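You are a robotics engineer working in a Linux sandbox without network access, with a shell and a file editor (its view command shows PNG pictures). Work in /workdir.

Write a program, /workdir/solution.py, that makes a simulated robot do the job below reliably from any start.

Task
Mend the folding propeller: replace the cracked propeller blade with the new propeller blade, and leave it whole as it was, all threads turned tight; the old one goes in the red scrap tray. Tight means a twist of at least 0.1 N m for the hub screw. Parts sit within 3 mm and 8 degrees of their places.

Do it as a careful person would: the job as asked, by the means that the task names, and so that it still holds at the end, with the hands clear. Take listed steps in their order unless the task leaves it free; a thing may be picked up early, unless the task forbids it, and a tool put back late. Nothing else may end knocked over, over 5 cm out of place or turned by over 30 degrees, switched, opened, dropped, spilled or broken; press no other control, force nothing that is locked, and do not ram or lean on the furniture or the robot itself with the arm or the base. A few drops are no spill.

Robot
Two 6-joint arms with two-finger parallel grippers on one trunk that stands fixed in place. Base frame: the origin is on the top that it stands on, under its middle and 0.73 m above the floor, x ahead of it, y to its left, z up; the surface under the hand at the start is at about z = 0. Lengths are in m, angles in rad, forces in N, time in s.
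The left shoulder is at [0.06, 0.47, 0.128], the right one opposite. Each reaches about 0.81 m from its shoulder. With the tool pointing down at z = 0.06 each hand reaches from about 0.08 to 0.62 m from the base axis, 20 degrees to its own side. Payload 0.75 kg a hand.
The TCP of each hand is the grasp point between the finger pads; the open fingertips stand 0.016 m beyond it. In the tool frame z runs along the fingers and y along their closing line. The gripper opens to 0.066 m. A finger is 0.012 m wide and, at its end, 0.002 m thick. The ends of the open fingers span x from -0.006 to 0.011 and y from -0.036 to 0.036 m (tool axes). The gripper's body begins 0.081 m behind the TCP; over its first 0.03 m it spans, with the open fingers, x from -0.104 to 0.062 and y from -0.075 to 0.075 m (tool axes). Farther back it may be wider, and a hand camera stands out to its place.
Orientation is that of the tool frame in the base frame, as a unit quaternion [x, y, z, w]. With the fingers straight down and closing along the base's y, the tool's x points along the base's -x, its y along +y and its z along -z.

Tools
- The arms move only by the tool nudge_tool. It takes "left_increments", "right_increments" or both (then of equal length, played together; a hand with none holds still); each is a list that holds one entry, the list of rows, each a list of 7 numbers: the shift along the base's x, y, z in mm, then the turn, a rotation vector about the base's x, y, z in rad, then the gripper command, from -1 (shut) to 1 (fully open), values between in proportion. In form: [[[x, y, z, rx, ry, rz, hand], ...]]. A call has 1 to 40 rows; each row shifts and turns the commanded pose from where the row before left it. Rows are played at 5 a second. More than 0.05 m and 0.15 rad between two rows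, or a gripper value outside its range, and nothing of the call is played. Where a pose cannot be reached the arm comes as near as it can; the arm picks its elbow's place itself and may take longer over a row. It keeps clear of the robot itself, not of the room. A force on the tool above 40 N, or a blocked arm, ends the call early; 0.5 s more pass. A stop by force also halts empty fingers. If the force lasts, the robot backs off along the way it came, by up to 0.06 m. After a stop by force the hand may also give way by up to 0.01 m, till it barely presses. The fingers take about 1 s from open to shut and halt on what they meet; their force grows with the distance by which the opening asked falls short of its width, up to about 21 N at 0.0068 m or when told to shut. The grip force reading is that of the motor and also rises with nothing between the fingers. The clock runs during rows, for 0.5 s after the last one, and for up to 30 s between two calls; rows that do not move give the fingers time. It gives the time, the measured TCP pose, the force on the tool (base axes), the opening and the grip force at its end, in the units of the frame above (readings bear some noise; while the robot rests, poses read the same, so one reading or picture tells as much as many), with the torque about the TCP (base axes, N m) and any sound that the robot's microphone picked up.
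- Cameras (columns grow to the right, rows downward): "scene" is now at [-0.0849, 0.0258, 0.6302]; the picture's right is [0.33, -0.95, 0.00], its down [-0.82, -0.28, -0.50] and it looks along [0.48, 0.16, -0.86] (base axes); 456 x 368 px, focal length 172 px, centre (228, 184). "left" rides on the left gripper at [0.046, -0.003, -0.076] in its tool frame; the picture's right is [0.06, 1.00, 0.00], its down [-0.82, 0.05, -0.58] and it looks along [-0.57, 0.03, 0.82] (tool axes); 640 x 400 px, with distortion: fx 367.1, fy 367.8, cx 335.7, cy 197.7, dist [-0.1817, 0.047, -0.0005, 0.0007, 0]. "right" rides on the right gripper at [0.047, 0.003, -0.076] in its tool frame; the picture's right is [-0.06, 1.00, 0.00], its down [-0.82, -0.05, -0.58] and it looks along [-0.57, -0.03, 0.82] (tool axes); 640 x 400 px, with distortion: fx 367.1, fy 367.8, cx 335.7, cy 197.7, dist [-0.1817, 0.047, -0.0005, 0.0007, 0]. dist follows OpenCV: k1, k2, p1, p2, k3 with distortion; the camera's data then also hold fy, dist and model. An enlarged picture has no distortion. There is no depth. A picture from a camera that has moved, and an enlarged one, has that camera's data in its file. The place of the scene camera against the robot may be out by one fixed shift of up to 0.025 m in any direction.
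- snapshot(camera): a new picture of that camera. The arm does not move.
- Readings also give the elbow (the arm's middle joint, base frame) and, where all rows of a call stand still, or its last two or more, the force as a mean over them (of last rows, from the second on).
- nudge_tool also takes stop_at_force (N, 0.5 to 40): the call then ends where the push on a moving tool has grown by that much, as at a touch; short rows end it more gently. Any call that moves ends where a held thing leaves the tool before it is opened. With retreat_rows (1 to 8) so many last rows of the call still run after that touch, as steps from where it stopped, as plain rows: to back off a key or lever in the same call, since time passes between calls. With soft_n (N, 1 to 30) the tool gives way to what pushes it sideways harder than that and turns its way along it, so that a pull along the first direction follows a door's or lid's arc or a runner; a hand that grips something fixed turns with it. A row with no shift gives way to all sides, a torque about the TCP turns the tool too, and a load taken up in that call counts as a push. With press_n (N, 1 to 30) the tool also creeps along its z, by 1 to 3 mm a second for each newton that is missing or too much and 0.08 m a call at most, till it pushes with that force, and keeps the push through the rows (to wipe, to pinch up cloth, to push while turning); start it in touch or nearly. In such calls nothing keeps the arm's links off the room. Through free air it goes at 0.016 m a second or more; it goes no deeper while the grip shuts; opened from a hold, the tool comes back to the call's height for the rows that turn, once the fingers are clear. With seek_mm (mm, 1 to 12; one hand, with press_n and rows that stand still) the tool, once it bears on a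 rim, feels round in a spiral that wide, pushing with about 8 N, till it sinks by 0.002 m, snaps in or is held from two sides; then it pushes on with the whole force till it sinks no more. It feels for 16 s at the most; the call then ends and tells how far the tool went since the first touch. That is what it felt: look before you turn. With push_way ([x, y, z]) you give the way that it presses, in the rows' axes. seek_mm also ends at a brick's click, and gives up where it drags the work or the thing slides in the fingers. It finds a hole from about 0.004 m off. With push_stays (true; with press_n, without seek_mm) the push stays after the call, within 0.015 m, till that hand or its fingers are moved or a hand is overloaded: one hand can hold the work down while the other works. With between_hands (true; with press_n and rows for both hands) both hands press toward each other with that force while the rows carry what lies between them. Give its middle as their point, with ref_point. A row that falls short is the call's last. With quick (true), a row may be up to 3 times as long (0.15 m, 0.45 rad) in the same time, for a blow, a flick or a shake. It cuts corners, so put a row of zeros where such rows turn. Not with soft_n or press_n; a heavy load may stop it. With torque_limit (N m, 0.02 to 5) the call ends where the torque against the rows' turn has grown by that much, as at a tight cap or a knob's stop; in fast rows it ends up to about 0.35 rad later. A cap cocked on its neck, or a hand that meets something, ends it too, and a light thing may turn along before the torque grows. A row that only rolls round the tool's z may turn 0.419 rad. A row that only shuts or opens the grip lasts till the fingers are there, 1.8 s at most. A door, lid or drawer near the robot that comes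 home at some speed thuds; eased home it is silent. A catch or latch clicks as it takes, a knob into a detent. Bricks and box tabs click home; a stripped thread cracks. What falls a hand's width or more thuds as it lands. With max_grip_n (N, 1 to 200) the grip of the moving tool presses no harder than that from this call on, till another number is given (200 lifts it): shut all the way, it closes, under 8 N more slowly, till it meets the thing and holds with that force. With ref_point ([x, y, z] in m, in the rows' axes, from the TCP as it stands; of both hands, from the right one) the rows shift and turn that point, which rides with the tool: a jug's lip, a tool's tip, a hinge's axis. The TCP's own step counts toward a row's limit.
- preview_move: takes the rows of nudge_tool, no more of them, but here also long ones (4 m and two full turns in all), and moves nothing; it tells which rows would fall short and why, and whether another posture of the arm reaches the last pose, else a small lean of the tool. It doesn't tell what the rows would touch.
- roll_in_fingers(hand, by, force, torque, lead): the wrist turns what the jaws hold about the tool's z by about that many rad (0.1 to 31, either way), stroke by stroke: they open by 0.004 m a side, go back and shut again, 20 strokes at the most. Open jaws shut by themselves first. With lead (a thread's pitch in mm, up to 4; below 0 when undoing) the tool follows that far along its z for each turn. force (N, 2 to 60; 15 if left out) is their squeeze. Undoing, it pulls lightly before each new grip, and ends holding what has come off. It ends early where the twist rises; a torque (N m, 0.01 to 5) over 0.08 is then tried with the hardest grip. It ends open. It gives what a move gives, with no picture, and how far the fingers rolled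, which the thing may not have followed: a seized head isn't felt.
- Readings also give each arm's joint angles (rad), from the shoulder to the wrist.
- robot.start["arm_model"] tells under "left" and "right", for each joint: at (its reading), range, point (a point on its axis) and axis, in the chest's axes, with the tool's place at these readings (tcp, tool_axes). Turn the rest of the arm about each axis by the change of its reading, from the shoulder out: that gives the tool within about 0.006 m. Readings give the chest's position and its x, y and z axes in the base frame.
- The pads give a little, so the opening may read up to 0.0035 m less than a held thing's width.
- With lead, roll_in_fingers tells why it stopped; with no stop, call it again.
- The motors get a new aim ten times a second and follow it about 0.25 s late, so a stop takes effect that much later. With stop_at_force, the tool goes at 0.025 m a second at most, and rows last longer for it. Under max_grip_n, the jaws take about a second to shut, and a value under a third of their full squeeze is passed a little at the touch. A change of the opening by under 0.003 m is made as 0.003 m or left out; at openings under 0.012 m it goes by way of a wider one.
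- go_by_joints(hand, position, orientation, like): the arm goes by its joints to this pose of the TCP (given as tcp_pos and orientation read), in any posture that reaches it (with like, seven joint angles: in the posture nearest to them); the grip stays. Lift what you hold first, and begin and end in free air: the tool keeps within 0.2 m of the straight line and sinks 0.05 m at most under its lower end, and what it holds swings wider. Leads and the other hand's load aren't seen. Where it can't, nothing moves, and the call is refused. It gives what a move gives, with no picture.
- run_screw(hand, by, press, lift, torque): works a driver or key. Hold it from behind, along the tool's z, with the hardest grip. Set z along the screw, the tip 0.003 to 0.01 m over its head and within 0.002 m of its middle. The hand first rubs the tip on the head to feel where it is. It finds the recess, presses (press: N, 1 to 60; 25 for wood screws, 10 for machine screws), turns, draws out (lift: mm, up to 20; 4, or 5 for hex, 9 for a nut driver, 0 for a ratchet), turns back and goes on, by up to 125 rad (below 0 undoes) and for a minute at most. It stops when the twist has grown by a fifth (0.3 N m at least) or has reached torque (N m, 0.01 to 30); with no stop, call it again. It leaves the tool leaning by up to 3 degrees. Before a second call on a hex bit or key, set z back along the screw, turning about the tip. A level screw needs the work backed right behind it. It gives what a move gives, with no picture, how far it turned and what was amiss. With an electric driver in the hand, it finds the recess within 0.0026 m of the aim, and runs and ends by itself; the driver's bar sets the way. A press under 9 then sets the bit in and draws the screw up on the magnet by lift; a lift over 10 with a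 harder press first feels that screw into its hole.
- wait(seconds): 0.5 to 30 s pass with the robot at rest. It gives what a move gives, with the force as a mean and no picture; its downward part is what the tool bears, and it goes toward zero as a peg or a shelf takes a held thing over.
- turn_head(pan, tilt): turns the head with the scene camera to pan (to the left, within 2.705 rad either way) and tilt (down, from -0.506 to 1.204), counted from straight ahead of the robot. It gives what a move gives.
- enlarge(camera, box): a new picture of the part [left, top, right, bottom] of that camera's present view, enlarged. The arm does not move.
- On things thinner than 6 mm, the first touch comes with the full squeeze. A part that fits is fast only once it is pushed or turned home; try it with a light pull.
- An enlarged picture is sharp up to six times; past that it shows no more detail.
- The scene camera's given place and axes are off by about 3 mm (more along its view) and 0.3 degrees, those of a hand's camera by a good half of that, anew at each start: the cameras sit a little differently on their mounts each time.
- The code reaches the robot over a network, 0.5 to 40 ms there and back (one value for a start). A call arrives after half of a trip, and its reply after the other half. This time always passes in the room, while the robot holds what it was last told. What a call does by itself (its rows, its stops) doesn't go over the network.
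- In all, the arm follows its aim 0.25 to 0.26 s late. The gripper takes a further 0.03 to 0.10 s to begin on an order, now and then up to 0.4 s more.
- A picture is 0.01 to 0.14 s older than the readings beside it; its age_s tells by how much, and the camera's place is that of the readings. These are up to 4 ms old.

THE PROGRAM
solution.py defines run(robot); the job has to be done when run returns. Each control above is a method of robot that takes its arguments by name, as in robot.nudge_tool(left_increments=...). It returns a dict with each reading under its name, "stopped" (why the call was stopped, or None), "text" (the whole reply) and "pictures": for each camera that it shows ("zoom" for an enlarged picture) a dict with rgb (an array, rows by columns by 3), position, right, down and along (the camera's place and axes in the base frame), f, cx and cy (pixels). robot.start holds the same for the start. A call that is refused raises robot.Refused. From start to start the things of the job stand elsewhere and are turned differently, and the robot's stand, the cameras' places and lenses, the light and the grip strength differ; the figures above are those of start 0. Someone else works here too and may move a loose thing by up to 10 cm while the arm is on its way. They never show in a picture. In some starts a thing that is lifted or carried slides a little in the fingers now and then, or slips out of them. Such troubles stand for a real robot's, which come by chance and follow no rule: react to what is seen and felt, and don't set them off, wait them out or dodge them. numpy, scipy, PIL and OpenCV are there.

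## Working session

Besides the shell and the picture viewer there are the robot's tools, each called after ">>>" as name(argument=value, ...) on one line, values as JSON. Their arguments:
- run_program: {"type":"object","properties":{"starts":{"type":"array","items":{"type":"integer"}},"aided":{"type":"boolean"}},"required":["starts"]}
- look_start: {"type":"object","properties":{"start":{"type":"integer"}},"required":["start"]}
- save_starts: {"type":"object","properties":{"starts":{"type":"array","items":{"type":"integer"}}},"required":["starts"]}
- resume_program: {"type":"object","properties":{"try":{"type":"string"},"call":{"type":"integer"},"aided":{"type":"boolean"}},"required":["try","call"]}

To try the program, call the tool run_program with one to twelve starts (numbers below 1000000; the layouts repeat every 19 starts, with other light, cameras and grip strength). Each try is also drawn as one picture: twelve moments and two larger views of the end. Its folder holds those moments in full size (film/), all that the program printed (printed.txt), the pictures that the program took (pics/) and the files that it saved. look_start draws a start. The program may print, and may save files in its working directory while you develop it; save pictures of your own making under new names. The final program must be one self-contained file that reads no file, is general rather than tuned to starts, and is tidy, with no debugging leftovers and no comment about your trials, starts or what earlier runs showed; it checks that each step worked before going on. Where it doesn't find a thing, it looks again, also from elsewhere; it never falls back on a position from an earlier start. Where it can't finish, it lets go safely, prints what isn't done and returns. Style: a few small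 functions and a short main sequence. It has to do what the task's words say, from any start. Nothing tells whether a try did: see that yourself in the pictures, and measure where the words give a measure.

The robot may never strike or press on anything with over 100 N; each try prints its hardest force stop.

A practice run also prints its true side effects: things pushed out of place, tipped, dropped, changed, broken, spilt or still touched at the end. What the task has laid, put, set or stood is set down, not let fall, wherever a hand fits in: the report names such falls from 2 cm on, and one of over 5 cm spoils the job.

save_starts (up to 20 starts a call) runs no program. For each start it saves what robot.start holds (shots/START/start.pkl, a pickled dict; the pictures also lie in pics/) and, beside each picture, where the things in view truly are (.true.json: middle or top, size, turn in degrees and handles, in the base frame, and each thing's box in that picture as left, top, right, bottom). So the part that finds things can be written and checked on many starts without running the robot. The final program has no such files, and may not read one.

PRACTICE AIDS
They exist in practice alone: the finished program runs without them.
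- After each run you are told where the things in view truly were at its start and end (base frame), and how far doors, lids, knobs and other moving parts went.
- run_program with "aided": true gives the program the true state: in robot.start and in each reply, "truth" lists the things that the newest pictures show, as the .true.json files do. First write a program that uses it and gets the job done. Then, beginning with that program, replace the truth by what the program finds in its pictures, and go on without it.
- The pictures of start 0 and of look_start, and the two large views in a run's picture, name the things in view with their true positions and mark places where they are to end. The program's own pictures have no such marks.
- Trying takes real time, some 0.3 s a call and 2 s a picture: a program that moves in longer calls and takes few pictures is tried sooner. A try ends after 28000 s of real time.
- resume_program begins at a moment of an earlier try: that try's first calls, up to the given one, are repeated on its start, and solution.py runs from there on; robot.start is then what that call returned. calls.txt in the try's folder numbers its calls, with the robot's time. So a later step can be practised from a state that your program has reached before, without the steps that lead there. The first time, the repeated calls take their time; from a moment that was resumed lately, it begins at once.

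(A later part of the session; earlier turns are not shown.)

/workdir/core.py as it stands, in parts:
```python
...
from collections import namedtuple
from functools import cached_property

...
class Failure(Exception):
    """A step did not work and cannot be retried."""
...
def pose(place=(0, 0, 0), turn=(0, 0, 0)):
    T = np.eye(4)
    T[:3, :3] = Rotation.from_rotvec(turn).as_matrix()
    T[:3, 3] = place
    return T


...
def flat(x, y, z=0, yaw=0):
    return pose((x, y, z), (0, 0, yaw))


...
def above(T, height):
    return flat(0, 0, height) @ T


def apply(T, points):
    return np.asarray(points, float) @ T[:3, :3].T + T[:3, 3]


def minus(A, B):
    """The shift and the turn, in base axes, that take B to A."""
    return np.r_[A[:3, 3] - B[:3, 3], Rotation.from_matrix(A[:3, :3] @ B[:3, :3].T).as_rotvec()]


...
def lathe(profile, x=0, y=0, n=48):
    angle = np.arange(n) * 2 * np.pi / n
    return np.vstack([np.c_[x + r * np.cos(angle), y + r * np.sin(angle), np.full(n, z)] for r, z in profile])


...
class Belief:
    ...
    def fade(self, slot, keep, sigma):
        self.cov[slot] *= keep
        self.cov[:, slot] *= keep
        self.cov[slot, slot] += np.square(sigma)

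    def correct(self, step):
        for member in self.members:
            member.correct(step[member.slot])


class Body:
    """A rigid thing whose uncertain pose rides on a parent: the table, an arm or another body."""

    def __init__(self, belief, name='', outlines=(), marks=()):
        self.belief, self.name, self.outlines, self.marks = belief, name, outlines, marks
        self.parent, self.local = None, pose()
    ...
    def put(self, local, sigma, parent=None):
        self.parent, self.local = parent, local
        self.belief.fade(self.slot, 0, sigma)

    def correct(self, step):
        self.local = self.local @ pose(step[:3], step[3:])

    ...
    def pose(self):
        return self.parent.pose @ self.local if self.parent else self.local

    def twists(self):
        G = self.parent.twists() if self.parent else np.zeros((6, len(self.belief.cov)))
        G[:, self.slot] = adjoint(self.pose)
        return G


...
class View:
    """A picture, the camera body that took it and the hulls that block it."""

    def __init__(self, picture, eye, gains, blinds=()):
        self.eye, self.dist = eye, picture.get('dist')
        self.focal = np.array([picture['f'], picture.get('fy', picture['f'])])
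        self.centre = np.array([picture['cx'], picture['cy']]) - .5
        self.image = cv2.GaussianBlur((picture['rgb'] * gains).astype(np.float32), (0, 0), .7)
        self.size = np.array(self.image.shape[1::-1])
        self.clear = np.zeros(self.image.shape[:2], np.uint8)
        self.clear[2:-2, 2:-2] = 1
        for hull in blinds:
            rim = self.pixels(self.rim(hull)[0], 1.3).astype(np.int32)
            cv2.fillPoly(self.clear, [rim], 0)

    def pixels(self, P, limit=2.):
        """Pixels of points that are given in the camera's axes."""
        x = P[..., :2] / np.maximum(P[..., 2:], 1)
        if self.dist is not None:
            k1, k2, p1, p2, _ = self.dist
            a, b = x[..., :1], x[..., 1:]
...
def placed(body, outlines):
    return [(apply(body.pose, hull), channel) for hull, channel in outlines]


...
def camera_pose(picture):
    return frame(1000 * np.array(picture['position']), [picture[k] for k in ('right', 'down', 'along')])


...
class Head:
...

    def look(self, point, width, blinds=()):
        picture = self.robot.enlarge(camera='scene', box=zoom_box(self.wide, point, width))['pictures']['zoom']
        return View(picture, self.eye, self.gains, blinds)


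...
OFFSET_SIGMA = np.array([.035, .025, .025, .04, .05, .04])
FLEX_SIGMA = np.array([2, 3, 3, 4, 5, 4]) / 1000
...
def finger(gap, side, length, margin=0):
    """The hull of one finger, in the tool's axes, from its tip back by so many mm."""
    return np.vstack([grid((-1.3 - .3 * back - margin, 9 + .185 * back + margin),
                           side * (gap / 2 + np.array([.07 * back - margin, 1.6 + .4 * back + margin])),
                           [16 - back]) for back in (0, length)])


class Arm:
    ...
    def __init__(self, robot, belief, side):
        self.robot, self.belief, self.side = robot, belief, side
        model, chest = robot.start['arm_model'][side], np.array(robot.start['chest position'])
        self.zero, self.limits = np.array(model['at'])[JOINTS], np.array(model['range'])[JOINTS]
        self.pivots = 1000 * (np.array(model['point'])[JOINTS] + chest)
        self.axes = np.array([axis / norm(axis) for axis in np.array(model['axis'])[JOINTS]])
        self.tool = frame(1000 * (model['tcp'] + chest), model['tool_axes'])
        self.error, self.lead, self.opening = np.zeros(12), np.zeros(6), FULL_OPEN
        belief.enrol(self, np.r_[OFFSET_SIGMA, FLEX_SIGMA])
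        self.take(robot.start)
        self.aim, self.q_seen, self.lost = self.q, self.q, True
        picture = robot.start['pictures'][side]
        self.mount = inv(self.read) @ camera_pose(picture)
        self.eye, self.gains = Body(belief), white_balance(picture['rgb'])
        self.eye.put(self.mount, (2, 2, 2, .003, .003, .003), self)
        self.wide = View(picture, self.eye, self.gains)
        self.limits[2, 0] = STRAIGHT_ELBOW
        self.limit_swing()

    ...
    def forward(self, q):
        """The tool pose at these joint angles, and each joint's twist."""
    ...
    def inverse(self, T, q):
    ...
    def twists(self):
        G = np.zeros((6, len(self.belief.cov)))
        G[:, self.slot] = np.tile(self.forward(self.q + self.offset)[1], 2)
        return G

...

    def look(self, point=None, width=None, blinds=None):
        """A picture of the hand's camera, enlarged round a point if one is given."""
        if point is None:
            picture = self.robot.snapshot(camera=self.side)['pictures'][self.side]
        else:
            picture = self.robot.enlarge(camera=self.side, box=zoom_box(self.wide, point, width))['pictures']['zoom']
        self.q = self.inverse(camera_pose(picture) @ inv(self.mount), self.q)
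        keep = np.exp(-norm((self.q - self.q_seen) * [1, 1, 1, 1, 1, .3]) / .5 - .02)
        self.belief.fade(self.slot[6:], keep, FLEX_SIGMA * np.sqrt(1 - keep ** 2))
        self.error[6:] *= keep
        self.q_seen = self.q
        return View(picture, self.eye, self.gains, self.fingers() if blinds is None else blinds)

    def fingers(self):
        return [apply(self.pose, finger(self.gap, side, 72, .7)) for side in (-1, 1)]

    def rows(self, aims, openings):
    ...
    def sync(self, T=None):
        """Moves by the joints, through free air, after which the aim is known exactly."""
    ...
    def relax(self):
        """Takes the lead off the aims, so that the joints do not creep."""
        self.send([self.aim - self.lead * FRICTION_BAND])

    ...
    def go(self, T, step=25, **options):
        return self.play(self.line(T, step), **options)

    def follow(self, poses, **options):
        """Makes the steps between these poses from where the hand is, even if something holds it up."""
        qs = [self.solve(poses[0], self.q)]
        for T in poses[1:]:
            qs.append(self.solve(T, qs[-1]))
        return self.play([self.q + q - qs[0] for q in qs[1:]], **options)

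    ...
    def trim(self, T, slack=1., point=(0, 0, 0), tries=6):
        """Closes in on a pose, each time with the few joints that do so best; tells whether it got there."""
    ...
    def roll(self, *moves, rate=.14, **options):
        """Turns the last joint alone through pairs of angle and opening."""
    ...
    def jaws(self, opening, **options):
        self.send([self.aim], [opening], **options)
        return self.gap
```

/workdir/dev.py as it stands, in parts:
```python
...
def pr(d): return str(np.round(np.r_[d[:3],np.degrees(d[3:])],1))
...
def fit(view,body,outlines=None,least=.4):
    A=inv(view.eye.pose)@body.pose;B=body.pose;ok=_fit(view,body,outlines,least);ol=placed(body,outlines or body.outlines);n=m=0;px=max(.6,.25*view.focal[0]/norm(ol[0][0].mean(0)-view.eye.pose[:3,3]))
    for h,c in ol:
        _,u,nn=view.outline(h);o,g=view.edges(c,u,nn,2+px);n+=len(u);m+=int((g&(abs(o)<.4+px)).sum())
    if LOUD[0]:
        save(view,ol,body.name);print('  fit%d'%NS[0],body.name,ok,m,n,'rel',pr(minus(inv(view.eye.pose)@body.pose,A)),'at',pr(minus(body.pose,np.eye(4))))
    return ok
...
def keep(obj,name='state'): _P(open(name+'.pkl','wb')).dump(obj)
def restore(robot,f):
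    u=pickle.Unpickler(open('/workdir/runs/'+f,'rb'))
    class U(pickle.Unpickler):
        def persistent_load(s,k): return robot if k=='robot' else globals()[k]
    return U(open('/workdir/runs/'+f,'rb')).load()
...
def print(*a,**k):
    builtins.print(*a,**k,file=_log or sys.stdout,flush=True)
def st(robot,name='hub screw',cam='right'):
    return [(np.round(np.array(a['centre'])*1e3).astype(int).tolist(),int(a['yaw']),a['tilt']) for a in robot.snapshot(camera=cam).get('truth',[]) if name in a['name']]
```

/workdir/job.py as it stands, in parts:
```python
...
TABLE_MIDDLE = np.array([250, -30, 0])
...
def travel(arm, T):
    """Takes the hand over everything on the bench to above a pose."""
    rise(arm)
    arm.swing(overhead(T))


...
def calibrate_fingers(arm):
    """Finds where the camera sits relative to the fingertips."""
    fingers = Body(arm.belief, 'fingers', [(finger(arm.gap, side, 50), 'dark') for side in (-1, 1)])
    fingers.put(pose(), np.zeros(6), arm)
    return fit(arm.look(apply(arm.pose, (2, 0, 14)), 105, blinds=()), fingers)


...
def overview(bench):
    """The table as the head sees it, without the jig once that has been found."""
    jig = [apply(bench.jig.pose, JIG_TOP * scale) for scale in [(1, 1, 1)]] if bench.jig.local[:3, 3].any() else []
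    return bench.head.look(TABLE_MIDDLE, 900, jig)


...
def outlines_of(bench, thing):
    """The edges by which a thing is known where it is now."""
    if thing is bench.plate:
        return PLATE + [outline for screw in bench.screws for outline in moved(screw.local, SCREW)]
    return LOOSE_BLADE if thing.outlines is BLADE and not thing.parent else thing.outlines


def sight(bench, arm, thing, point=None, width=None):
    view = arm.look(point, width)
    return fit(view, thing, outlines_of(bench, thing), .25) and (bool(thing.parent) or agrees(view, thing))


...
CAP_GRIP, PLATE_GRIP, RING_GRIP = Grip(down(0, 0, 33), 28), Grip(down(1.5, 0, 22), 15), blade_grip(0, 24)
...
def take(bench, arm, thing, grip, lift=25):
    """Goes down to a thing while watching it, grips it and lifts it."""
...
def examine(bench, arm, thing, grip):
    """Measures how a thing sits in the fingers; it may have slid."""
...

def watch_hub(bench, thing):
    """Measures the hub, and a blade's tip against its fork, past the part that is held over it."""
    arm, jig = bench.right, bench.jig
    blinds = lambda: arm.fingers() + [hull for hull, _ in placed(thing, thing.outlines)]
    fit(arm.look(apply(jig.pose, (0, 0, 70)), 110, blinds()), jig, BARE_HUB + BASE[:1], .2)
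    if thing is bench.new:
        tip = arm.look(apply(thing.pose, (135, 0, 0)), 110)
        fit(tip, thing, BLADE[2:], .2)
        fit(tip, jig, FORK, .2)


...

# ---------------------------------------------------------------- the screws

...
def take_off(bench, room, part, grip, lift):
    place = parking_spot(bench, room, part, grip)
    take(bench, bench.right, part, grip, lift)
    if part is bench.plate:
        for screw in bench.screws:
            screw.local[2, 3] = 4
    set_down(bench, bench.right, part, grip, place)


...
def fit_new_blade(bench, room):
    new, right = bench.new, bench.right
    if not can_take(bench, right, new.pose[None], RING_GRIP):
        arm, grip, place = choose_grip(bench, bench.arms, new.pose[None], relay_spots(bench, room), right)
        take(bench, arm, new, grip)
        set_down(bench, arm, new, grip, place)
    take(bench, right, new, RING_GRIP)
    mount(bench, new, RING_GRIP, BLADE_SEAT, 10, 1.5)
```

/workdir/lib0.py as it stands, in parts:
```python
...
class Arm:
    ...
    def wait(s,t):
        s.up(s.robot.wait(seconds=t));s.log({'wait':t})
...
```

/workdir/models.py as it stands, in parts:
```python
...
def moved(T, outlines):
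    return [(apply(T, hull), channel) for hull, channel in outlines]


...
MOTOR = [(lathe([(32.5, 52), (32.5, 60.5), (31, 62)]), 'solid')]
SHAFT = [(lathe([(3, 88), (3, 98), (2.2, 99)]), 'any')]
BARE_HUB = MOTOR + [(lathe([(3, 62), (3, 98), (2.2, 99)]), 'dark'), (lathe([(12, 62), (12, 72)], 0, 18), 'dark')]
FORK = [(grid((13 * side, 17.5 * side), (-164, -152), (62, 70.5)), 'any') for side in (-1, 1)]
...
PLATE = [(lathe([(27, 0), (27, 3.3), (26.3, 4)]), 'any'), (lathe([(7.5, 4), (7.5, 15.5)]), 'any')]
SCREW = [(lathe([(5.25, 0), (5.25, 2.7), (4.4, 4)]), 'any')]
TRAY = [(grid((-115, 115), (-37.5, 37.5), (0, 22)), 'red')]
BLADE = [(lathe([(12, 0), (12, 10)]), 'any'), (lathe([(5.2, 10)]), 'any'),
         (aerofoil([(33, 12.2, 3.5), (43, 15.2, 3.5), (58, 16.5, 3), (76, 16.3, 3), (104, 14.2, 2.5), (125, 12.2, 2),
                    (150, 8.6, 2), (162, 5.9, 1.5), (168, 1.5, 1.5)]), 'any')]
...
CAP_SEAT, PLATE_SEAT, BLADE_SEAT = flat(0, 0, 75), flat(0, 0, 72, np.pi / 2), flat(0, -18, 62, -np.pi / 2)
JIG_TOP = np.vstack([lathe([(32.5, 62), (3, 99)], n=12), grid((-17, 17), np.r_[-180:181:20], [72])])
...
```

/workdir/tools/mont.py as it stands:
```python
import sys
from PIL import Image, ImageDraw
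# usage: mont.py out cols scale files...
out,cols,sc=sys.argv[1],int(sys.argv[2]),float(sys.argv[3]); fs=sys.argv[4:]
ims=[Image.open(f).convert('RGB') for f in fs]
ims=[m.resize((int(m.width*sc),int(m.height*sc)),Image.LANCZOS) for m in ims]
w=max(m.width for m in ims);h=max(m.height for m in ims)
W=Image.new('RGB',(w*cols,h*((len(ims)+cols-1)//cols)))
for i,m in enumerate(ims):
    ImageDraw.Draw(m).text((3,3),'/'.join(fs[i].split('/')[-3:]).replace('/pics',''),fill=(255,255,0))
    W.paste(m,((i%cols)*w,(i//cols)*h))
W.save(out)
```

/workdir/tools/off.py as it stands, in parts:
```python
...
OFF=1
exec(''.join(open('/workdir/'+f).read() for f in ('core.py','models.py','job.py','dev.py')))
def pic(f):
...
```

View /tmp/m.png

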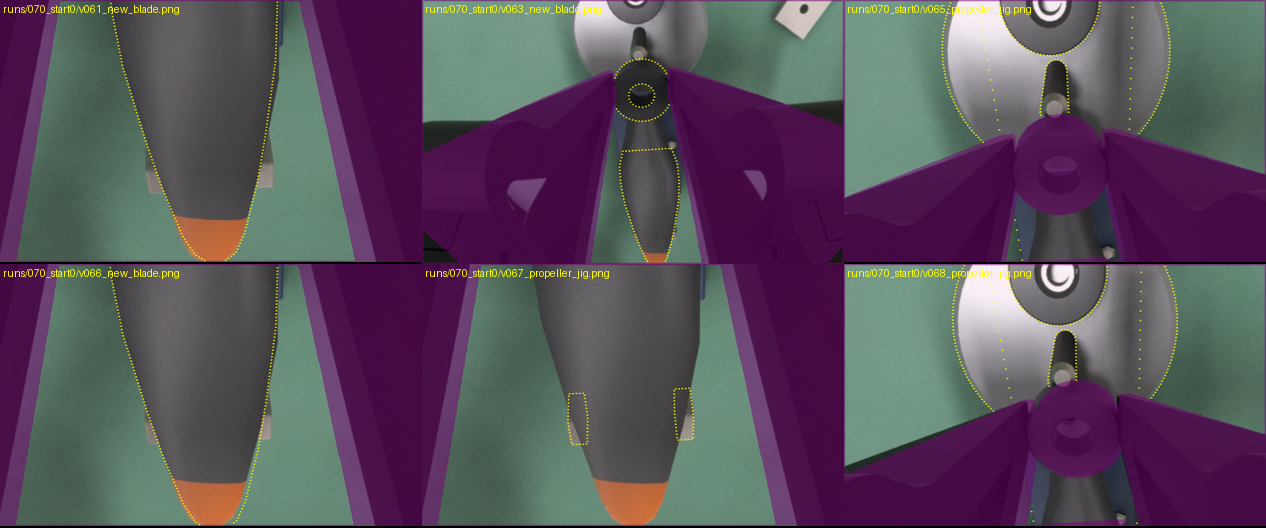

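```bash
cd /workdir && python3 tools/mont.py /tmp/m.png 2 1 runs/070_start10/v0{23,26,27}_*.png runs/070_start1/v0{20,23}_*.png runs/070_start3/v023_*.png
```

```text
(no output)
```

View /tmp/m.png

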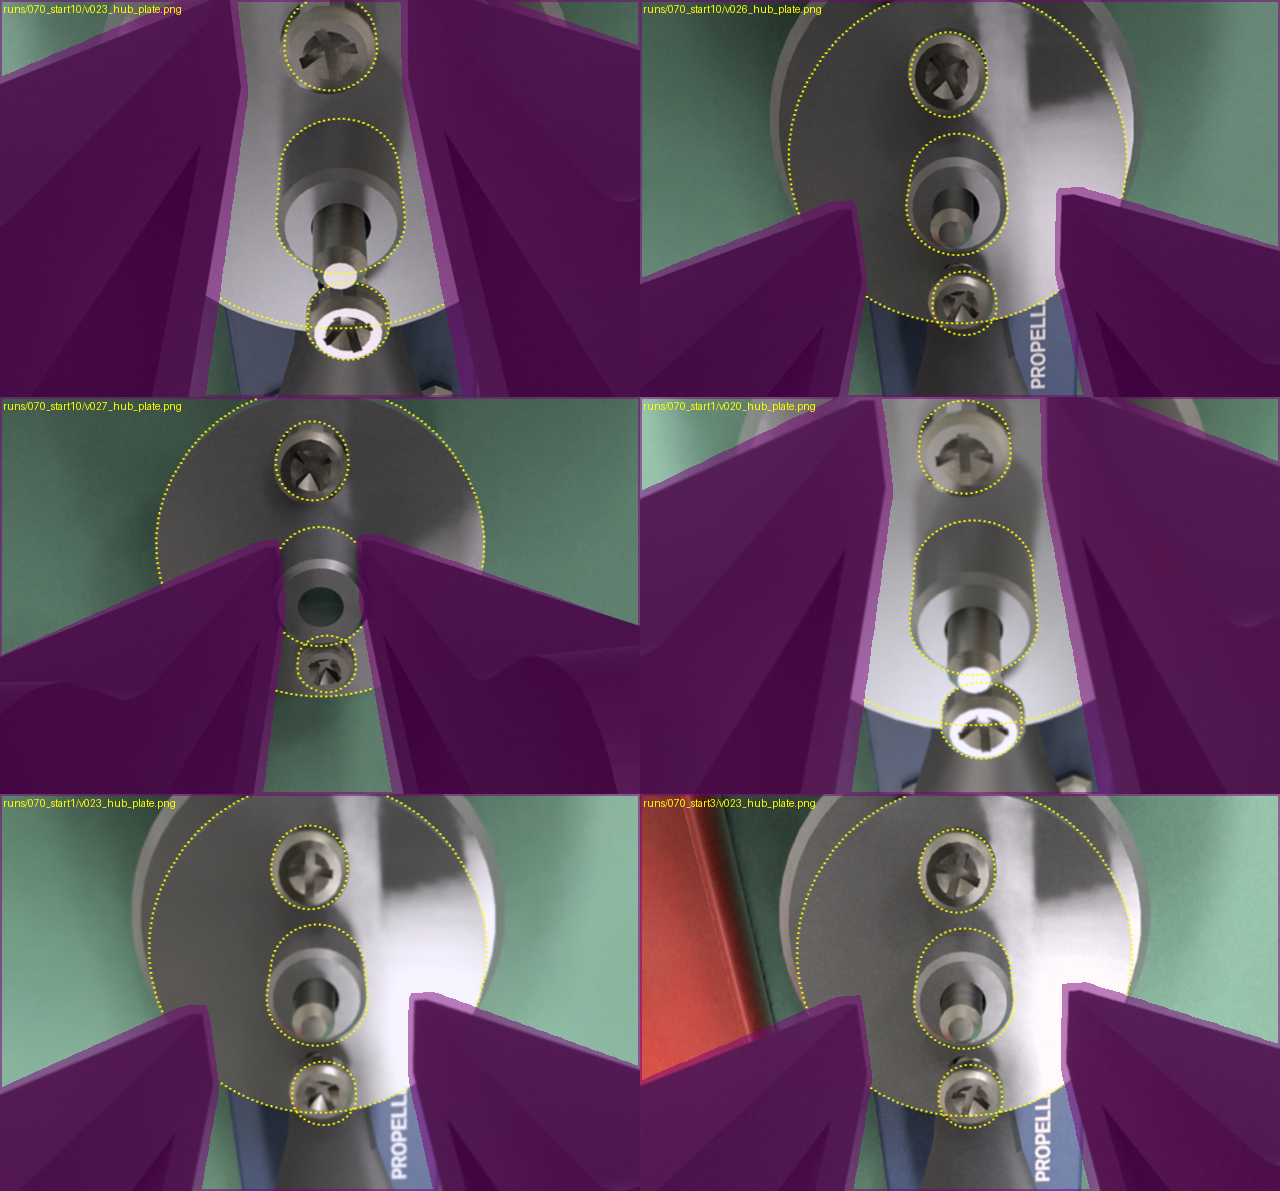

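```bash
cd /workdir && cp e.py e_full.py && cat >> dev.py <<'E'
def again(robot,f,side='right',opening=0):
    b=restore(robot,f);b.robot=robot
    for a in b.arms: a.take(robot.start);a.aim=a.q;a.lost=True;a.lead=np.zeros(6)
    getattr(b,side).opening=opening
    return b
E
cat > e.py <<'E'
def run(robot):
    b=again(robot,'070_start10/new.pkl');R=b.right;new=b.new;grip=RING_GRIP;seat=BLADE_SEAT
    new.put(inv(grip.pose),(1,.4,1,.01,.02,.03),R);R.sync()
    hand = lambda height,d=(0,0): flat(*d)@above(b.jig.pose @ seat, height) @ inv(new.local)
    rel=lambda:pr(minus(new.pose,b.jig.pose@seat))
    def tell(tag): print(tag,rel(),R.reply['right_wrist_force'],[s for s in st(robot,'er blade') if s[0][1]<-150])
    LOUD[0]=0
    R.go(hand(30));examine(b,R,new,grip);watch_hub(b,new);tell('high')
    R.go(hand(16),8);watch_hub(b,new)
    for d in [(0,0),(0,-1.2),(-1.2,0),(0,1.2),(1.2,0)]:
        R.trim(hand(13,d),.7,new.local[:3,3]);tell('trim %s'%(d,))
        for h in (10,7,4,0):
            R.go(hand(h,d),1.5);tell('  %d'%h)
        LOUD[0]=1;fit(R.look(apply(b.jig.pose,(0,-10,70)),60,R.fingers()),b.jig,BARE_HUB,.1);LOUD[0]=0;tell('  seen')
        R.go(hand(16),4);examine(b,R,new,grip);watch_hub(b,new)
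E
./mk
```

```text
(no output)
```

>>> resume_program(try="070_start10", call=332, aided=true)

```text
start 10: the program ran to its end; ended at 637 s after 114 calls; force stops 0; side effects: pr blade1 is still touched; picture: runs/071_start10/film.png
truly, at the start (base frame, m): propeller blade middle [0.305, -0.004, 0.067], turned 90.0 degrees; propeller blade middle [0.228, 0.184, 0.005], turned 71.0 degrees; hub plate middle [0.305, -0.1, 0.08], turned -90.0 degrees; spinner cap middle [0.305, -0.1, 0.094], turned -90.0 degrees; cracked propeller blade middle [0.305, -0.196, 0.067], turned -90.0 degrees; scrap top [0.42, 0.12, 0.004], turned -90.0 degrees; red scrap tray middle [0.42, 0.12, 0.011], turned -90.0 degrees; screw block middle [0.4, -0.156, 0.004], turned -108.0 degrees; cross screwdriver middle [0.143, -0.237, 0.015], turned 109.0 degrees; propeller leaflet middle [0.583, -0.066, 0.133], turned -89.0 degrees; camera lens middle [0.41, 0.355, 0.015], turned -90.0 degrees; lens cap middle [0.225, 0.355, 0.006], turned -90.0 degrees; gimbal yoke middle [0.57, -0.43, 0.033], turned -92.0 degrees
truly, at the end (base frame, m): propeller blade middle [0.305, -0.004, 0.067], turned 90.0 degrees; propeller blade middle [0.304, -0.196, 0.081], turned -90.0 degrees; hub plate middle [0.346, -0.437, 0.008], turned -89.0 degrees; spinner cap middle [0.424, -0.377, 0.018], turned -90.0 degrees; cracked propeller blade middle [0.423, 0.118, 0.009], turned -91.0 degrees; scrap top [0.42, 0.12, 0.004], turned -90.0 degrees; screw block middle [0.4, -0.156, 0.004], turned -108.0 degrees; cross screwdriver middle [0.143, -0.237, 0.015], turned 109.0 degrees; lens cap middle [0.225, 0.355, 0.006], turned -90.0 degrees; camera lens middle [0.41,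 0.355, 0.015], turned -90.0 degrees; large silver thumb nut middle [0.225, 0.43, 0.007], turned -90.0 degrees; survey camera middle [0.41, 0.465, 0.022], turned -90.0 degrees; propeller leaflet middle [0.583, -0.066, 0.133], turned -89.0 degrees; red scrap tray middle [0.42, 0.12, 0.011], turned -90.0 degrees; pan motor middle [0.225, 0.505, 0.01], turned -90.0 degrees; gimbal mounting plate middle [0.31, 0.63, 0.024], turned -90.0 degrees
```

```bash
cd /workdir; cut -c1-170 runs/071*/log.txt
```

```text
in hand [-0.7  0.1  1.5 -0.  -0.4 -0.1]
high [-2.2 -2.6 24.6 -0.2 -0.2  1.2] [0.5, 0.6, 3.1] [([304, -198, 95], -89, 0)]
trim (0, 0) [ 0.5 -0.1 13.3  0.3  0.2  0.1] [1.8, 2.5, -3.1] [([304, -195, 82], -90, 1)]
  10 [ 1.5 -0.7 11.4  0.1 -0.3 -0.5] [3.4, 5.4, 3.8] [([304, -196, 80], -91, 0)]
  7 [-0.8  0.9  8.2  0.1  0.1  0. ] [-0.6, -0.4, 3.7] [([303, -194, 77], -90, 1)]
  4 [-0.4  1.4  7.9  0.3 -0.1  0.2] [1.2, 4.2, 12.7] [([303, -194, 76], -90, 1)]
  0 [ 0.1  2.4  7.5  0.8 -0.5 -0.1] [0.0, 2.9, 19.9] [([303, -193, 79], -90, 1)]
  fit1 propeller jig True 166 235 rel [-0.1  0.6  0.2 -0.1 -0.1 -0. ] at [ 309.7 -102.1    0.2    0.    -0.2   -0.2]
  seen [-1.6  2.1  7.7  0.8 -0.7 -0. ] [0.0, 2.9, 19.9] [([303, -193, 79], -90, 1)]
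in hand [-0.6  0.3  1.9 -0.3  1.3 -0.2]
trim (0, -1.2) [ 0.  -1.5 12.9 -0.   0.7 -0. ] [-3.8, -3.8, 1.8] [([304, -197, 82], -90, 1)]
  10 [ 1.4 -0.3 10.2  0.5  0.   0. ] [9.2, 10.9, 0.4] [([305, -195, 79], -90, 1)]
  7 [ 0.6 -0.5  7.5  0.1 -0.2 -0.1] [2.2, 2.0, 4.8] [([304, -196, 77], -90, 0)]
  4 [ 0.6 -0.9  5.9  0.1 -0.3 -0.1] [3.9, 4.7, 11.3] [([304, -196, 75], -90, 1)]
  0 [ 1.  -0.6  5.9  0.4 -0.2 -0.1] [-1.8, -2.1, 14.2] [([304, -196, 75], -90, 1)]
  fit2 propeller jig True 179 241 rel [-0.   0.2 -0.  -0.  -0.  -0. ] at [ 309.7 -102.1    0.2    0.    -0.2   -0.2]
  seen [-0.9 -0.6  6.   0.4 -0.3 -0. ] [-1.8, -2.1, 14.2] [([304, -196, 75], -90, 1)]
in hand [-0.4  0.3  1.8 -0.4  1.8 -0.2]
trim (-1.2, 0) [-0.7  0.9  9.3 -0.7  0.5 -0.2] [-3.3, -5.3, 1.9] [([303, -194, 79], -90, 1)]
  10 [-0.3 -0.1  8.4 -0.3 -0.   0.2] [9.9, 12.5, -0.1] [([303, -196, 78], -90, 0)]
  7 [-0.9  0.4  7.6  0.3 -0.2 -0.1] [8.1, 9.8, -0.8] [([302, -195, 76], -90, 1)]
  4 [-1.2  0.5  7.6  0.2 -0.2 -0. ] [-3.5, -5.7, 6.4] [([302, -195, 76], -90, 1)]
  0 [-0.2  2.1  7.4  0.7 -0.7 -0. ] [0.4, 0.5, 19.9] [([303, -193, 78], -90, 1)]
  fit3 propeller jig True 167 237 rel [ 0.3  0.2  0.1 -0.   0.   0. ] at [ 309.7 -102.1    0.2    0.    -0.2   -0.2]
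  seen [-2.   1.9  7.2  0.7 -0.7  0.1] [0.4, 0.5, 19.9] [([303, -193, 78], -90, 1)]
in hand [-0.1  0.3  1.8 -0.5  3.5 -0.2]
trim (0, 1.2) [ 0.9  2.2 14.  -0.  -0.4 -0. ] [3.1, 2.9, 3.8] [([304, -193, 83], -90, 0)]
  10 [-0.3  1.4 11.9  0.1  0.   0.3] [-0.1, 1.5, 4.4] [([303, -194, 81], -90, 0)]
  7 [ 0.8  1.3  7.8  0.1 -0.2  0. ] [1.4, 2.3, 9.0] [([304, -194, 76], -90, 1)]
  4 [ 0.9  1.4  7.7  0.3 -0.2 -0.1] [0.6, -0.4, 13.5] [([304, -194, 76], -90, 1)]
  0 [ 1.2  2.7  6.8  0.5 -0.4  0. ] [-3.2, -3.7, 21.0] [([305, -193, 83], -90, 4)]
  fit4 propeller jig True 160 229 rel [-0.   0.3  0.1 -0.  -0.  -0. ] at [ 309.7 -102.1    0.2    0.    -0.2   -0.2]
  seen [-0.6  2.5  6.9  0.6 -0.6  0.2] [-3.2, -3.7, 21.0] [([305, -193, 83], -90, 4)]
in hand [-0.2  0.3  1.8 -0.6  5.  -0.4]
trim (1.2, 0) [ 1.3  0.4 12.6  0.1 -0.2  0.3] [9.1, 10.7, 0.0] [([305, -195, 81], -90, 1)]
  10 [ 0.  -0.4 11.1  0.1  0.2 -0.3] [1.9, 2.5, 4.6] [([303, -196, 79], -90, 1)]
  7 [ 1.4  0.1  7.9  0.2 -0.  -0.3] [0.7, 1.4, 4.7] [([304, -196, 76], -91, 1)]
  4 [ 1.4 -0.6  3.7 -0.2 -0.   0. ] [0.5, 0.7, 4.1] [([305, -196, 72], -90, 1)]
  0 [ 1.7  0.2  0.4 -0.2 -0.2  0. ] [2.2, 1.2, 5.1] [([305, -195, 69], -90, 1)]
  fit5 propeller jig True 145 213 rel [ 0.1  0.3  0.1 -0.  -0.   0. ] at [ 309.7 -102.1    0.2    0.    -0.2   -0.2]
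  seen [ 0.2  0.1  0.5 -0.1 -0.3  0. ] [2.2, 1.2, 5.1] [([305, -195, 69], -90, 1)]
in hand [ 1.4  0.3  1.1 -0.7  9.7 -0.4]
```

```bash
cd /workdir && python3 tools/mont.py /tmp/m.png 2 1 runs/071_start10/v00{1,2,5}_*.png runs/070_start10/v048_*.png
```

```text
(no output)
```

View /tmp/m.png

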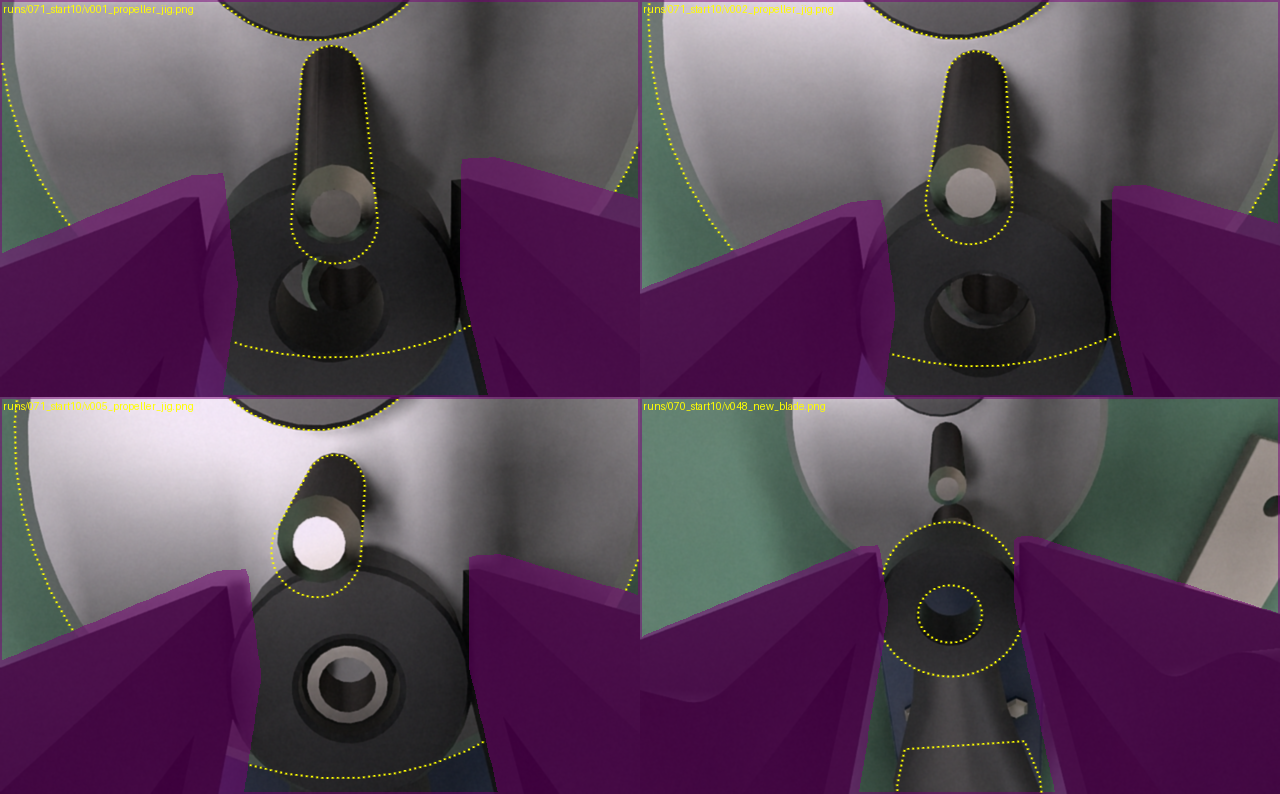

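```bash
cd /workdir && cat > e.py <<'E'
def run(robot):
    b=again(robot,'070_start10/new.pkl');R=b.right;new=b.new;grip=RING_GRIP;seat=BLADE_SEAT
    new.put(inv(grip.pose),(1,.4,1,.01,.02,.03),R);R.sync()
    hand = lambda height,d=(0,0): flat(*d)@above(b.jig.pose @ seat, height) @ inv(new.local)
    def cmp(tag):
        A=R.read
        p=robot.snapshot(camera='right')['pictures']['right'];z=robot.enlarge(camera='right',box=[280,120,400,195])['pictures']['zoom']
        R.take(robot.wait(seconds=.5))
        f=lambda T:np.round(minus(inv(A)@T,np.eye(4))*[1,1,1,57.3,57.3,57.3],2)
        print(tag,f(camera_pose(p)@inv(R.mount)),f(camera_pose(z)@inv(R.mount)),f(R.read),p['position'])
    print(R.mount)
    cmp('start')
    for h in (30,20,16):
        R.go(hand(h));cmp(h)
    R.relax();cmp('relaxed');cmp('again')
E
./mk
```

```text
(no output)
```

>>> resume_program(try="070_start10", call=332)

```text
start 10: the program ran to its end; ended at 587 s after 23 calls; force stops 0; side effects: pr blade1 is still touched; picture: runs/072_start10/film.png
truly, at the start (base frame, m): propeller blade middle [0.305, -0.004, 0.067], turned 90.0 degrees; propeller blade middle [0.228, 0.184, 0.005], turned 71.0 degrees; hub plate middle [0.305, -0.1, 0.08], turned -90.0 degrees; spinner cap middle [0.305, -0.1, 0.094], turned -90.0 degrees; cracked propeller blade middle [0.305, -0.196, 0.067], turned -90.0 degrees; scrap top [0.42, 0.12, 0.004], turned -90.0 degrees; red scrap tray middle [0.42, 0.12, 0.011], turned -90.0 degrees; screw block middle [0.4, -0.156, 0.004], turned -108.0 degrees; cross screwdriver middle [0.143, -0.237, 0.015], turned 109.0 degrees; propeller leaflet middle [0.583, -0.066, 0.133], turned -89.0 degrees; camera lens middle [0.41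, 0.355, 0.015], turned -90.0 degrees; lens cap middle [0.225, 0.355, 0.006], turned -90.0 degrees; gimbal yoke middle [0.57, -0.43, 0.033], turned -92.0 degrees
truly, at the end (base frame, m): propeller blade middle [0.305, -0.004, 0.067], turned 90.0 degrees; propeller blade middle [0.305, -0.196, 0.082], turned -89.0 degrees; hub plate middle [0.346, -0.437, 0.008], turned -89.0 degrees; hub screw middle [0.345, -0.42, 0.008], turned -125.0 degrees; hub screw middle [0.346, -0.456, 0.008], turned 123.0 degrees; spinner cap middle [0.424, -0.377, 0.018], turned -90.0 degrees; cracked propeller blade middle [0.423, 0.118, 0.009], turned -91.0 degrees; scrap top [0.42, 0.12, 0.004], turned -90.0 degrees; screw block middle [0.4, -0.156, 0.004], turned -108.0 degrees; cross screwdriver middle [0.143, -0.237, 0.015], turned 109.0 degrees; lens cap middle [0.225, 0.355, 0.006], turned -90.0 degrees; camera lens middle [0.41, 0.355, 0.015], turned -90.0 degrees; large silver thumb nut middle [0.225, 0.43, 0.007], turned -90.0 degrees; survey camera middle [0.41, 0.465, 0.022], turned -90.0 degrees; propeller leaflet middle [0.583, -0.066, 0.133], turned -89.0 degrees; red scrap tray middle [0.42, 0.12, 0.011], turned -90.0 degrees
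```

```bash
cd /workdir; cut -c1-220 runs/072*/log.txt
```

```text
[[ -0.061  -0.817  -0.574  47.385]
 [  0.998  -0.049  -0.037   3.721]
 [  0.002  -0.575   0.818 -75.963]
 [  0.      0.      0.      1.   ]]
start [-0.42 -1.49  0.15 -0.14 -0.06 -0.07] [-0.42 -1.5   0.15 -0.13 -0.06 -0.06] [-0.2  -0.08  0.3   0.   -0.   -0.  ] [ 0.311 -0.074  0.188]
30 [-0.62 -1.57  0.13 -0.15 -0.09 -0.21] [-0.64 -1.56  0.22 -0.14 -0.1  -0.22] [-0.2  -0.08  0.31 -0.01 -0.17 -0.16] [ 0.31  -0.076  0.181]
20 [-0.44 -1.85  0.   -0.09 -0.05 -0.04] [-0.44 -1.85  0.   -0.09 -0.05 -0.04] [-0.1  -0.08  0.3  -0.    0.   -0.  ] [ 0.311 -0.074  0.178]
16 [-0.55 -1.77  0.28 -0.09 -0.07 -0.01] [-0.55 -1.77  0.28 -0.09 -0.06 -0.  ] [-0.2  -0.07  0.4  -0.    0.   -0.  ] [ 0.311 -0.075  0.173]
relaxed [-0.48 -1.88  0.17 -0.18 -0.08 -0.06] [-0.48 -1.88  0.17 -0.18 -0.08 -0.06] [-0.01 -0.1   0.   -0.    0.   -0.  ] [ 0.311 -0.075  0.173]
again [-0.48 -1.79  0.16 -0.17 -0.09 -0.06] [-0.48 -1.79  0.16 -0.17 -0.09 -0.06] [0.   0.   0.   0.   0.   0.08] [ 0.311 -0.075  0.173]
```

```bash
cd /workdir && cat > e.py <<'E'
def run(robot):
    b=again(robot,'070_start10/new.pkl');R=b.right;L=b.left
    def cmp(a,tag):
        robot.wait(seconds=1.5);a.take(robot.wait(seconds=.5));A=a.read
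        p=robot.snapshot(camera=a.side)['pictures'][a.side]
        f=lambda T:np.round(minus(inv(A)@T,np.eye(4))*[1,1,1,57.3,57.3,57.3],2)
        print(a.side,tag,'gap %.1f'%a.gap,a.reply[a.side+'_gripper_force'],'cam',f(camera_pose(p)@inv(a.mount)),'fk',f(a.forward(a.joints)[0]))
    L.sync()
    for o in (66,45,24,10,0): L.jaws(o);cmp(L,o)
    L.jaws(66);L.roll((1.5,66));cmp(L,'rolled')
    R.sync();cmp(R,'held')
    for o in (19,21,22): R.jaws(o);cmp(R,o)
E
./mk
```

```text
(no output)
```

>>> resume_program(try="070_start10", call=332)

```text
start 10: the program ran to its end; ended at 623 s after 42 calls; force stops 0; side effects: pr blade1 is still touched; picture: runs/073_start10/film.png
truly, at the start (base frame, m): propeller blade middle [0.305, -0.004, 0.067], turned 90.0 degrees; propeller blade middle [0.228, 0.184, 0.005], turned 71.0 degrees; hub plate middle [0.305, -0.1, 0.08], turned -90.0 degrees; spinner cap middle [0.305, -0.1, 0.094], turned -90.0 degrees; cracked propeller blade middle [0.305, -0.196, 0.067], turned -90.0 degrees; scrap top [0.42, 0.12, 0.004], turned -90.0 degrees; red scrap tray middle [0.42, 0.12, 0.011], turned -90.0 degrees; screw block middle [0.4, -0.156, 0.004], turned -108.0 degrees; cross screwdriver middle [0.143, -0.237, 0.015], turned 109.0 degrees; propeller leaflet middle [0.583, -0.066, 0.133], turned -89.0 degrees; camera lens middle [0.41, 0.355, 0.015], turned -90.0 degrees; lens cap middle [0.225, 0.355, 0.006], turned -90.0 degrees; gimbal yoke middle [0.57, -0.43, 0.033], turned -92.0 degrees
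truly, at the end (base frame, m): propeller blade middle [0.305, -0.004, 0.067], turned 90.0 degrees; propeller blade middle [0.304, -0.197, 0.095], turned -89.0 degrees; hub plate middle [0.346, -0.437, 0.008], turned -89.0 degrees; hub screw middle [0.345, -0.42, 0.008], turned -125.0 degrees; hub screw middle [0.346, -0.456, 0.008], turned 123.0 degrees; spinner cap middle [0.424, -0.377, 0.018], turned -90.0 degrees; cracked propeller blade middle [0.423, 0.118, 0.009], turned -91.0 degrees; scrap top [0.42, 0.12, 0.004], turned -90.0 degrees; screw block middle [0.4, -0.156, 0.004], turned -108.0 degrees; cross screwdriver middle [0.143, -0.237, 0.015], turned 109.0 degrees; lens cap middle [0.225, 0.355, 0.006], turned -90.0 degrees; camera lens middle [0.41, 0.355, 0.015], turned -90.0 degrees; large silver thumb nut middle [0.225, 0.43, 0.007], turned -90.0 degrees; survey camera middle [0.41, 0.465, 0.022], turned -90.0 degrees; propeller leaflet middle [0.583, -0.066, 0.133], turned -89.0 degrees; pan motor middle [0.225, 0.505, 0.01], turned -90.0 degrees
```

```bash
cd /workdir; cut -c1-220 runs/073*/log.txt
```

```text
left 66 gap 66.0 0.1 cam [ 0.08  0.38 -0.01  0.02 -0.07  0.02] fk [ 0.07 -0.01 -0.51  0.   -0.09  0.03]
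left 45 gap 45.0 0.0 cam [ 0.13  0.45 -0.11  0.03 -0.07  0.01] fk [ 0.21  0.02 -0.41  0.   -0.09  0.03]
left 24 gap 24.1 0.1 cam [ 0.09  0.34 -0.11 -0.05 -0.04  0.  ] fk [ 0.02 -0.38  0.33  0.01  0.05  0.03]
left 10 gap 10.0 0.0 cam [ 0.12  0.33 -0.08 -0.03 -0.01 -0.03] fk [ 0.01 -0.14 -0.16  0.01  0.06 -0.09]
left 0 gap 0.0 25.1 cam [ 0.25  0.23 -0.15  0.03  0.    0.07] fk [-0.05 -0.49 -0.62  0.07 -0.07  0.08]
left rolled gap 66.0 0.1 cam [ 0.19 -0.42  0.19 -0.01  0.07  0.04] fk [-0.31 -0.35 -0.03  0.08 -0.01  0.  ]
right held gap 23.1 32.9 cam [-0.57 -1.77 -0.08 -0.08 -0.09 -0.04] fk [-0.32  0.48  0.2  -0.   -0.1   0.06]
right 19 gap 23.4 20.6 cam [-0.55 -1.79 -0.03 -0.06 -0.15 -0.05] fk [ 0.12 -0.25  0.02 -0.01 -0.1  -0.05]
right 21 gap 23.7 14.2 cam [-0.41 -1.6   0.12 -0.03 -0.04 -0.08] fk [ 0.12 -0.15  0.24  0.03  0.01 -0.06]
right 22 gap 23.9 7.6 cam [-0.39 -1.62  0.17 -0.17 -0.09 -0.09] fk [-0.22 -0.37  0.04 -0.07 -0.08 -0.05]
```

```bash
cd /workdir && python3 - <<'E'
s=open('core.py').read()
s=s.replace('''    """A picture, the camera body that took it and the hulls that block it."""

    def __init__(self, picture, eye, gains, blinds=()):''','''    """A picture and the camera body that took it."""

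    def __init__(self, picture, eye, gains):''')
s=s.replace('''        self.clear[2:-2, 2:-2] = 1
        for hull in blinds:
            rim = self.pixels(self.rim(hull)[0], 1.3).astype(np.int32)
            cv2.fillPoly(self.clear, [rim], 0)
''','''        self.clear[2:-2, 2:-2] = 1

    def without(self, hulls):
        """The same view with the parts behind these hulls left out."""
        view = copy(self)
        view.clear = self.clear.copy()
        for hull in hulls:
            cv2.fillPoly(view.clear, [self.pixels(self.rim(hull)[0], 1.3).astype(np.int32)], 0)
        return view
''')
s=s.replace("from functools","from copy import copy\nfrom functools")
s=s.replace("def look(self, point, width, blinds=()):","def look(self, point, width):").replace("return View(picture, self.eye, self.gains, blinds)","return View(picture, self.eye, self.gains)")
s=s.replace('''    def look(self, point=None, width=None, blinds=None):
        """A picture of the hand's camera, enlarged round a point if one is given."""
''','''    def look(self, point=None, width=None, past_fingers=True):
        """A picture of the hand's camera, enlarged round a point if one is given."""
        self.take(self.robot.wait(seconds=.5))
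''')
s=s.replace("        self.q = self.inverse(camera_pose(picture) @ inv(self.mount), self.q)\n","")
s=s.replace('''        return View(picture, self.eye, self.gains, self.fingers() if blinds is None else blinds)

    def fingers(self):
        return [apply(self.pose, finger(self.gap, side, 72, .7)) for side in (-1, 1)]
''','''        fingers = [apply(self.pose, finger(self.gap, side, 72, .7)) for side in (-1, 1) if past_fingers]
        return View(picture, self.eye, self.gains).without(fingers)
''')
s=s.replace('''        self.mount = inv(self.read) @ camera_pose(picture)
''','').replace("self.eye.put(self.mount, (2","self.eye.put(inv(self.read) @ camera_pose(picture), (2")
s=s.replace('''    def correct(self, step):
        for member in self.members:
            member.correct(step[member.slot])
''','''    def correct(self, step):
        for member in self.members:
            member.correct(step[member.slot])

    def measure(self, slope, miss, sigma):
        """Takes in one number that is so much larger than believed."""
        gain = self.cov @ slope / (slope @ self.cov @ slope + sigma ** 2)
        self.correct(gain * miss)
        self.cov -= np.outer(gain, slope @ self.cov)
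''')
open('core.py','w').write(s)

s=open('models.py').read()
s=s.replace("BARE_HUB = MOTOR + [(lathe([(3, 62), (3, 98), (2.2, 99)]), 'dark'), (lathe([(12, 62), (12, 72)], 0, 18), 'dark')]",
"RING = lathe([(11.4, 0), (12, .6), (12, 9.4), (11.4, 10)])\nBARE_HUB = MOTOR + [(lathe([(3, 62), (3, 97), (1.9, 99)]), 'dark'), (RING + (0, 18, 62), 'dark')]")
s=s.replace("SHAFT = [(lathe([(3, 88), (3, 98), (2.2, 99)]), 'any')]\n","")
s=s.replace("BLADE = [(lathe([(12, 0), (12, 10)]), 'any'), ","BLADE = [(RING, 'any'), ")
open('models.py','w').write(s)

s=open('job.py').read()
s=s.replace("105, blinds=()), fingers)","105, past_fingers=False), fingers)")
s=s.replace('''    jig = [apply(bench.jig.pose, JIG_TOP * scale) for scale in [(1, 1, 1)]] if bench.jig.local[:3, 3].any() else []
    return bench.head.look(TABLE_MIDDLE, 900, jig)''','''    jig = [apply(bench.jig.pose, JIG_TOP)] if bench.jig.local[:3, 3].any() else []
    return bench.head.look(TABLE_MIDDLE, 900).without(jig)''')
s=s.replace('''        return PLATE + [outline for screw in bench.screws for outline in moved(screw.local, SCREW)]''',
'''        heads = [pose((*screw.local[:2, 3], 4)) if thing.parent in bench.arms else screw.local for screw in bench.screws]
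        return PLATE + [outline for head in heads for outline in moved(head, SCREW)]''')
s=s.replace('''    if part is bench.plate:
        for screw in bench.screws:
            screw.local[2, 3] = 4
''','')
a=s.index('def watch_hub');b=s.index('# ---------------------------------------------------------------- the screws')
s=s[:a]+'''def watch_hub(bench, thing, touching=None):
    """Measures a held part and the hub under it in one picture; it may be known to touch at some height."""
    arm, jig = bench.right, bench.jig
    if thing is bench.new and touching is None:
        tip = arm.look(apply(thing.pose, (135, 0, 0)), 110)
        fit(tip, thing, BLADE[2:], .2)
        fit(tip.without([apply(thing.pose, BLADE[2][0])]), jig, FORK, .2)
    view = arm.look(apply(jig.pose, (0, 0, 70)), 95)
    if touching is not None:
        place, G = thing.pose[:3, 3], thing.twists() - jig.twists()
        bench.belief.measure(G[2] + G[3] * place[1] - G[4] * place[0], touching - (inv(jig.pose) @ thing.pose)[2, 3], .3)
    fit(view, thing, outlines_of(bench, thing)[:2] if thing is bench.new else outlines_of(bench, thing), .2)
    fit(view.without(hull for hull, _ in placed(thing, thing.outlines)), jig, BARE_HUB, .2)


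def mount(bench, thing, grip, seat, entry, push):
    """Lowers a held part over its peg, which it meets so many mm above its seat, and pushes it home."""
    arm = bench.right
    hand = lambda height: above(bench.jig.pose @ seat, height) @ inv(thing.local)
    height = lambda: (inv(bench.jig.pose @ seat) @ thing.pose)[2, 3]
    lower = lambda to: arm.follow([above(arm.pose, -z) for z in np.linspace(0, height() - to, 6)])
    tell = lambda tag: print(tag, pr(minus(thing.pose, bench.jig.pose @ seat)), arm.reply['right_wrist_force'], st(bench.robot, thing.name[-5:]))
    travel(arm, hand(entry + 20))
    arm.go(hand(entry + 20))
    examine(bench, arm, thing, grip)
    watch_hub(bench, thing)
    for attempt in range(8):
        arm.go(hand(entry + 5), 5)
        watch_hub(bench, thing)
        arm.trim(hand(entry + 3), .7, thing.local[:3, 3])
        arm.relax()
        tell('trimmed')
        lower(entry - 6)
        tell('in')
        if height() < entry - 3.5:
            lower(-push)
            tell('seated')
            if height() < 2.5:
                break
        else:
            thing.put(thing.local, (1, .4, 1, .008, .02, .01), arm)
            watch_hub(bench, thing, seat[2, 3] + entry)
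            tell('felt')
    else:
        raise Failure(f'the {thing.name} does not go onto the hub')
    arm.go(above(arm.pose, push / 2), 3) if push > 4 else None
    arm.relax()
    arm.jaws(grip.width + 10)
    thing.put(seat, (.4, .4, .3, .003, .003, .03), bench.jig)
    arm.go(above(arm.pose, 30), 5)
    sight(bench, arm, thing, apply(thing.pose, (0, 0, 8)), 100)
    tell('left')


'''+s[b:]
s=s.replace("BLADE_SEAT, 10, 1.5)","BLADE_SEAT, 9.7, 1.5)")
open('job.py','w').write(s)
E
cat > e.py <<'E'
def run(robot):
    b=again(robot,'070_start10/new.pkl');R=b.right;new=b.new;grip=RING_GRIP;seat=BLADE_SEAT
    new.outlines=b.old.outlines=BLADE
    for a in b.arms: b.belief.fade(a.slot,1,np.r_[OFFSET_SIGMA/5,FLEX_SIGMA]);b.belief.fade(a.eye.slot,1,[1,1,1,0,0,0])
    calibrate_fingers(R)
    new.put(inv(grip.pose),(1,.4,1,.01,.02,.03),R);R.sync()
    mount(b,new,grip,seat,9.7,1.5)
    for s in b.screws: s.local[2,3]=11
    robot.wait(seconds=.5);keep(b,'plate_on')
    take(b,R,b.plate,PLATE_GRIP)
    mount(b,b.plate,PLATE_GRIP,PLATE_SEAT,27,1.5)
    print(st(robot));keep(b,'tighten')
E
./mk
```

```text
(no output)
```

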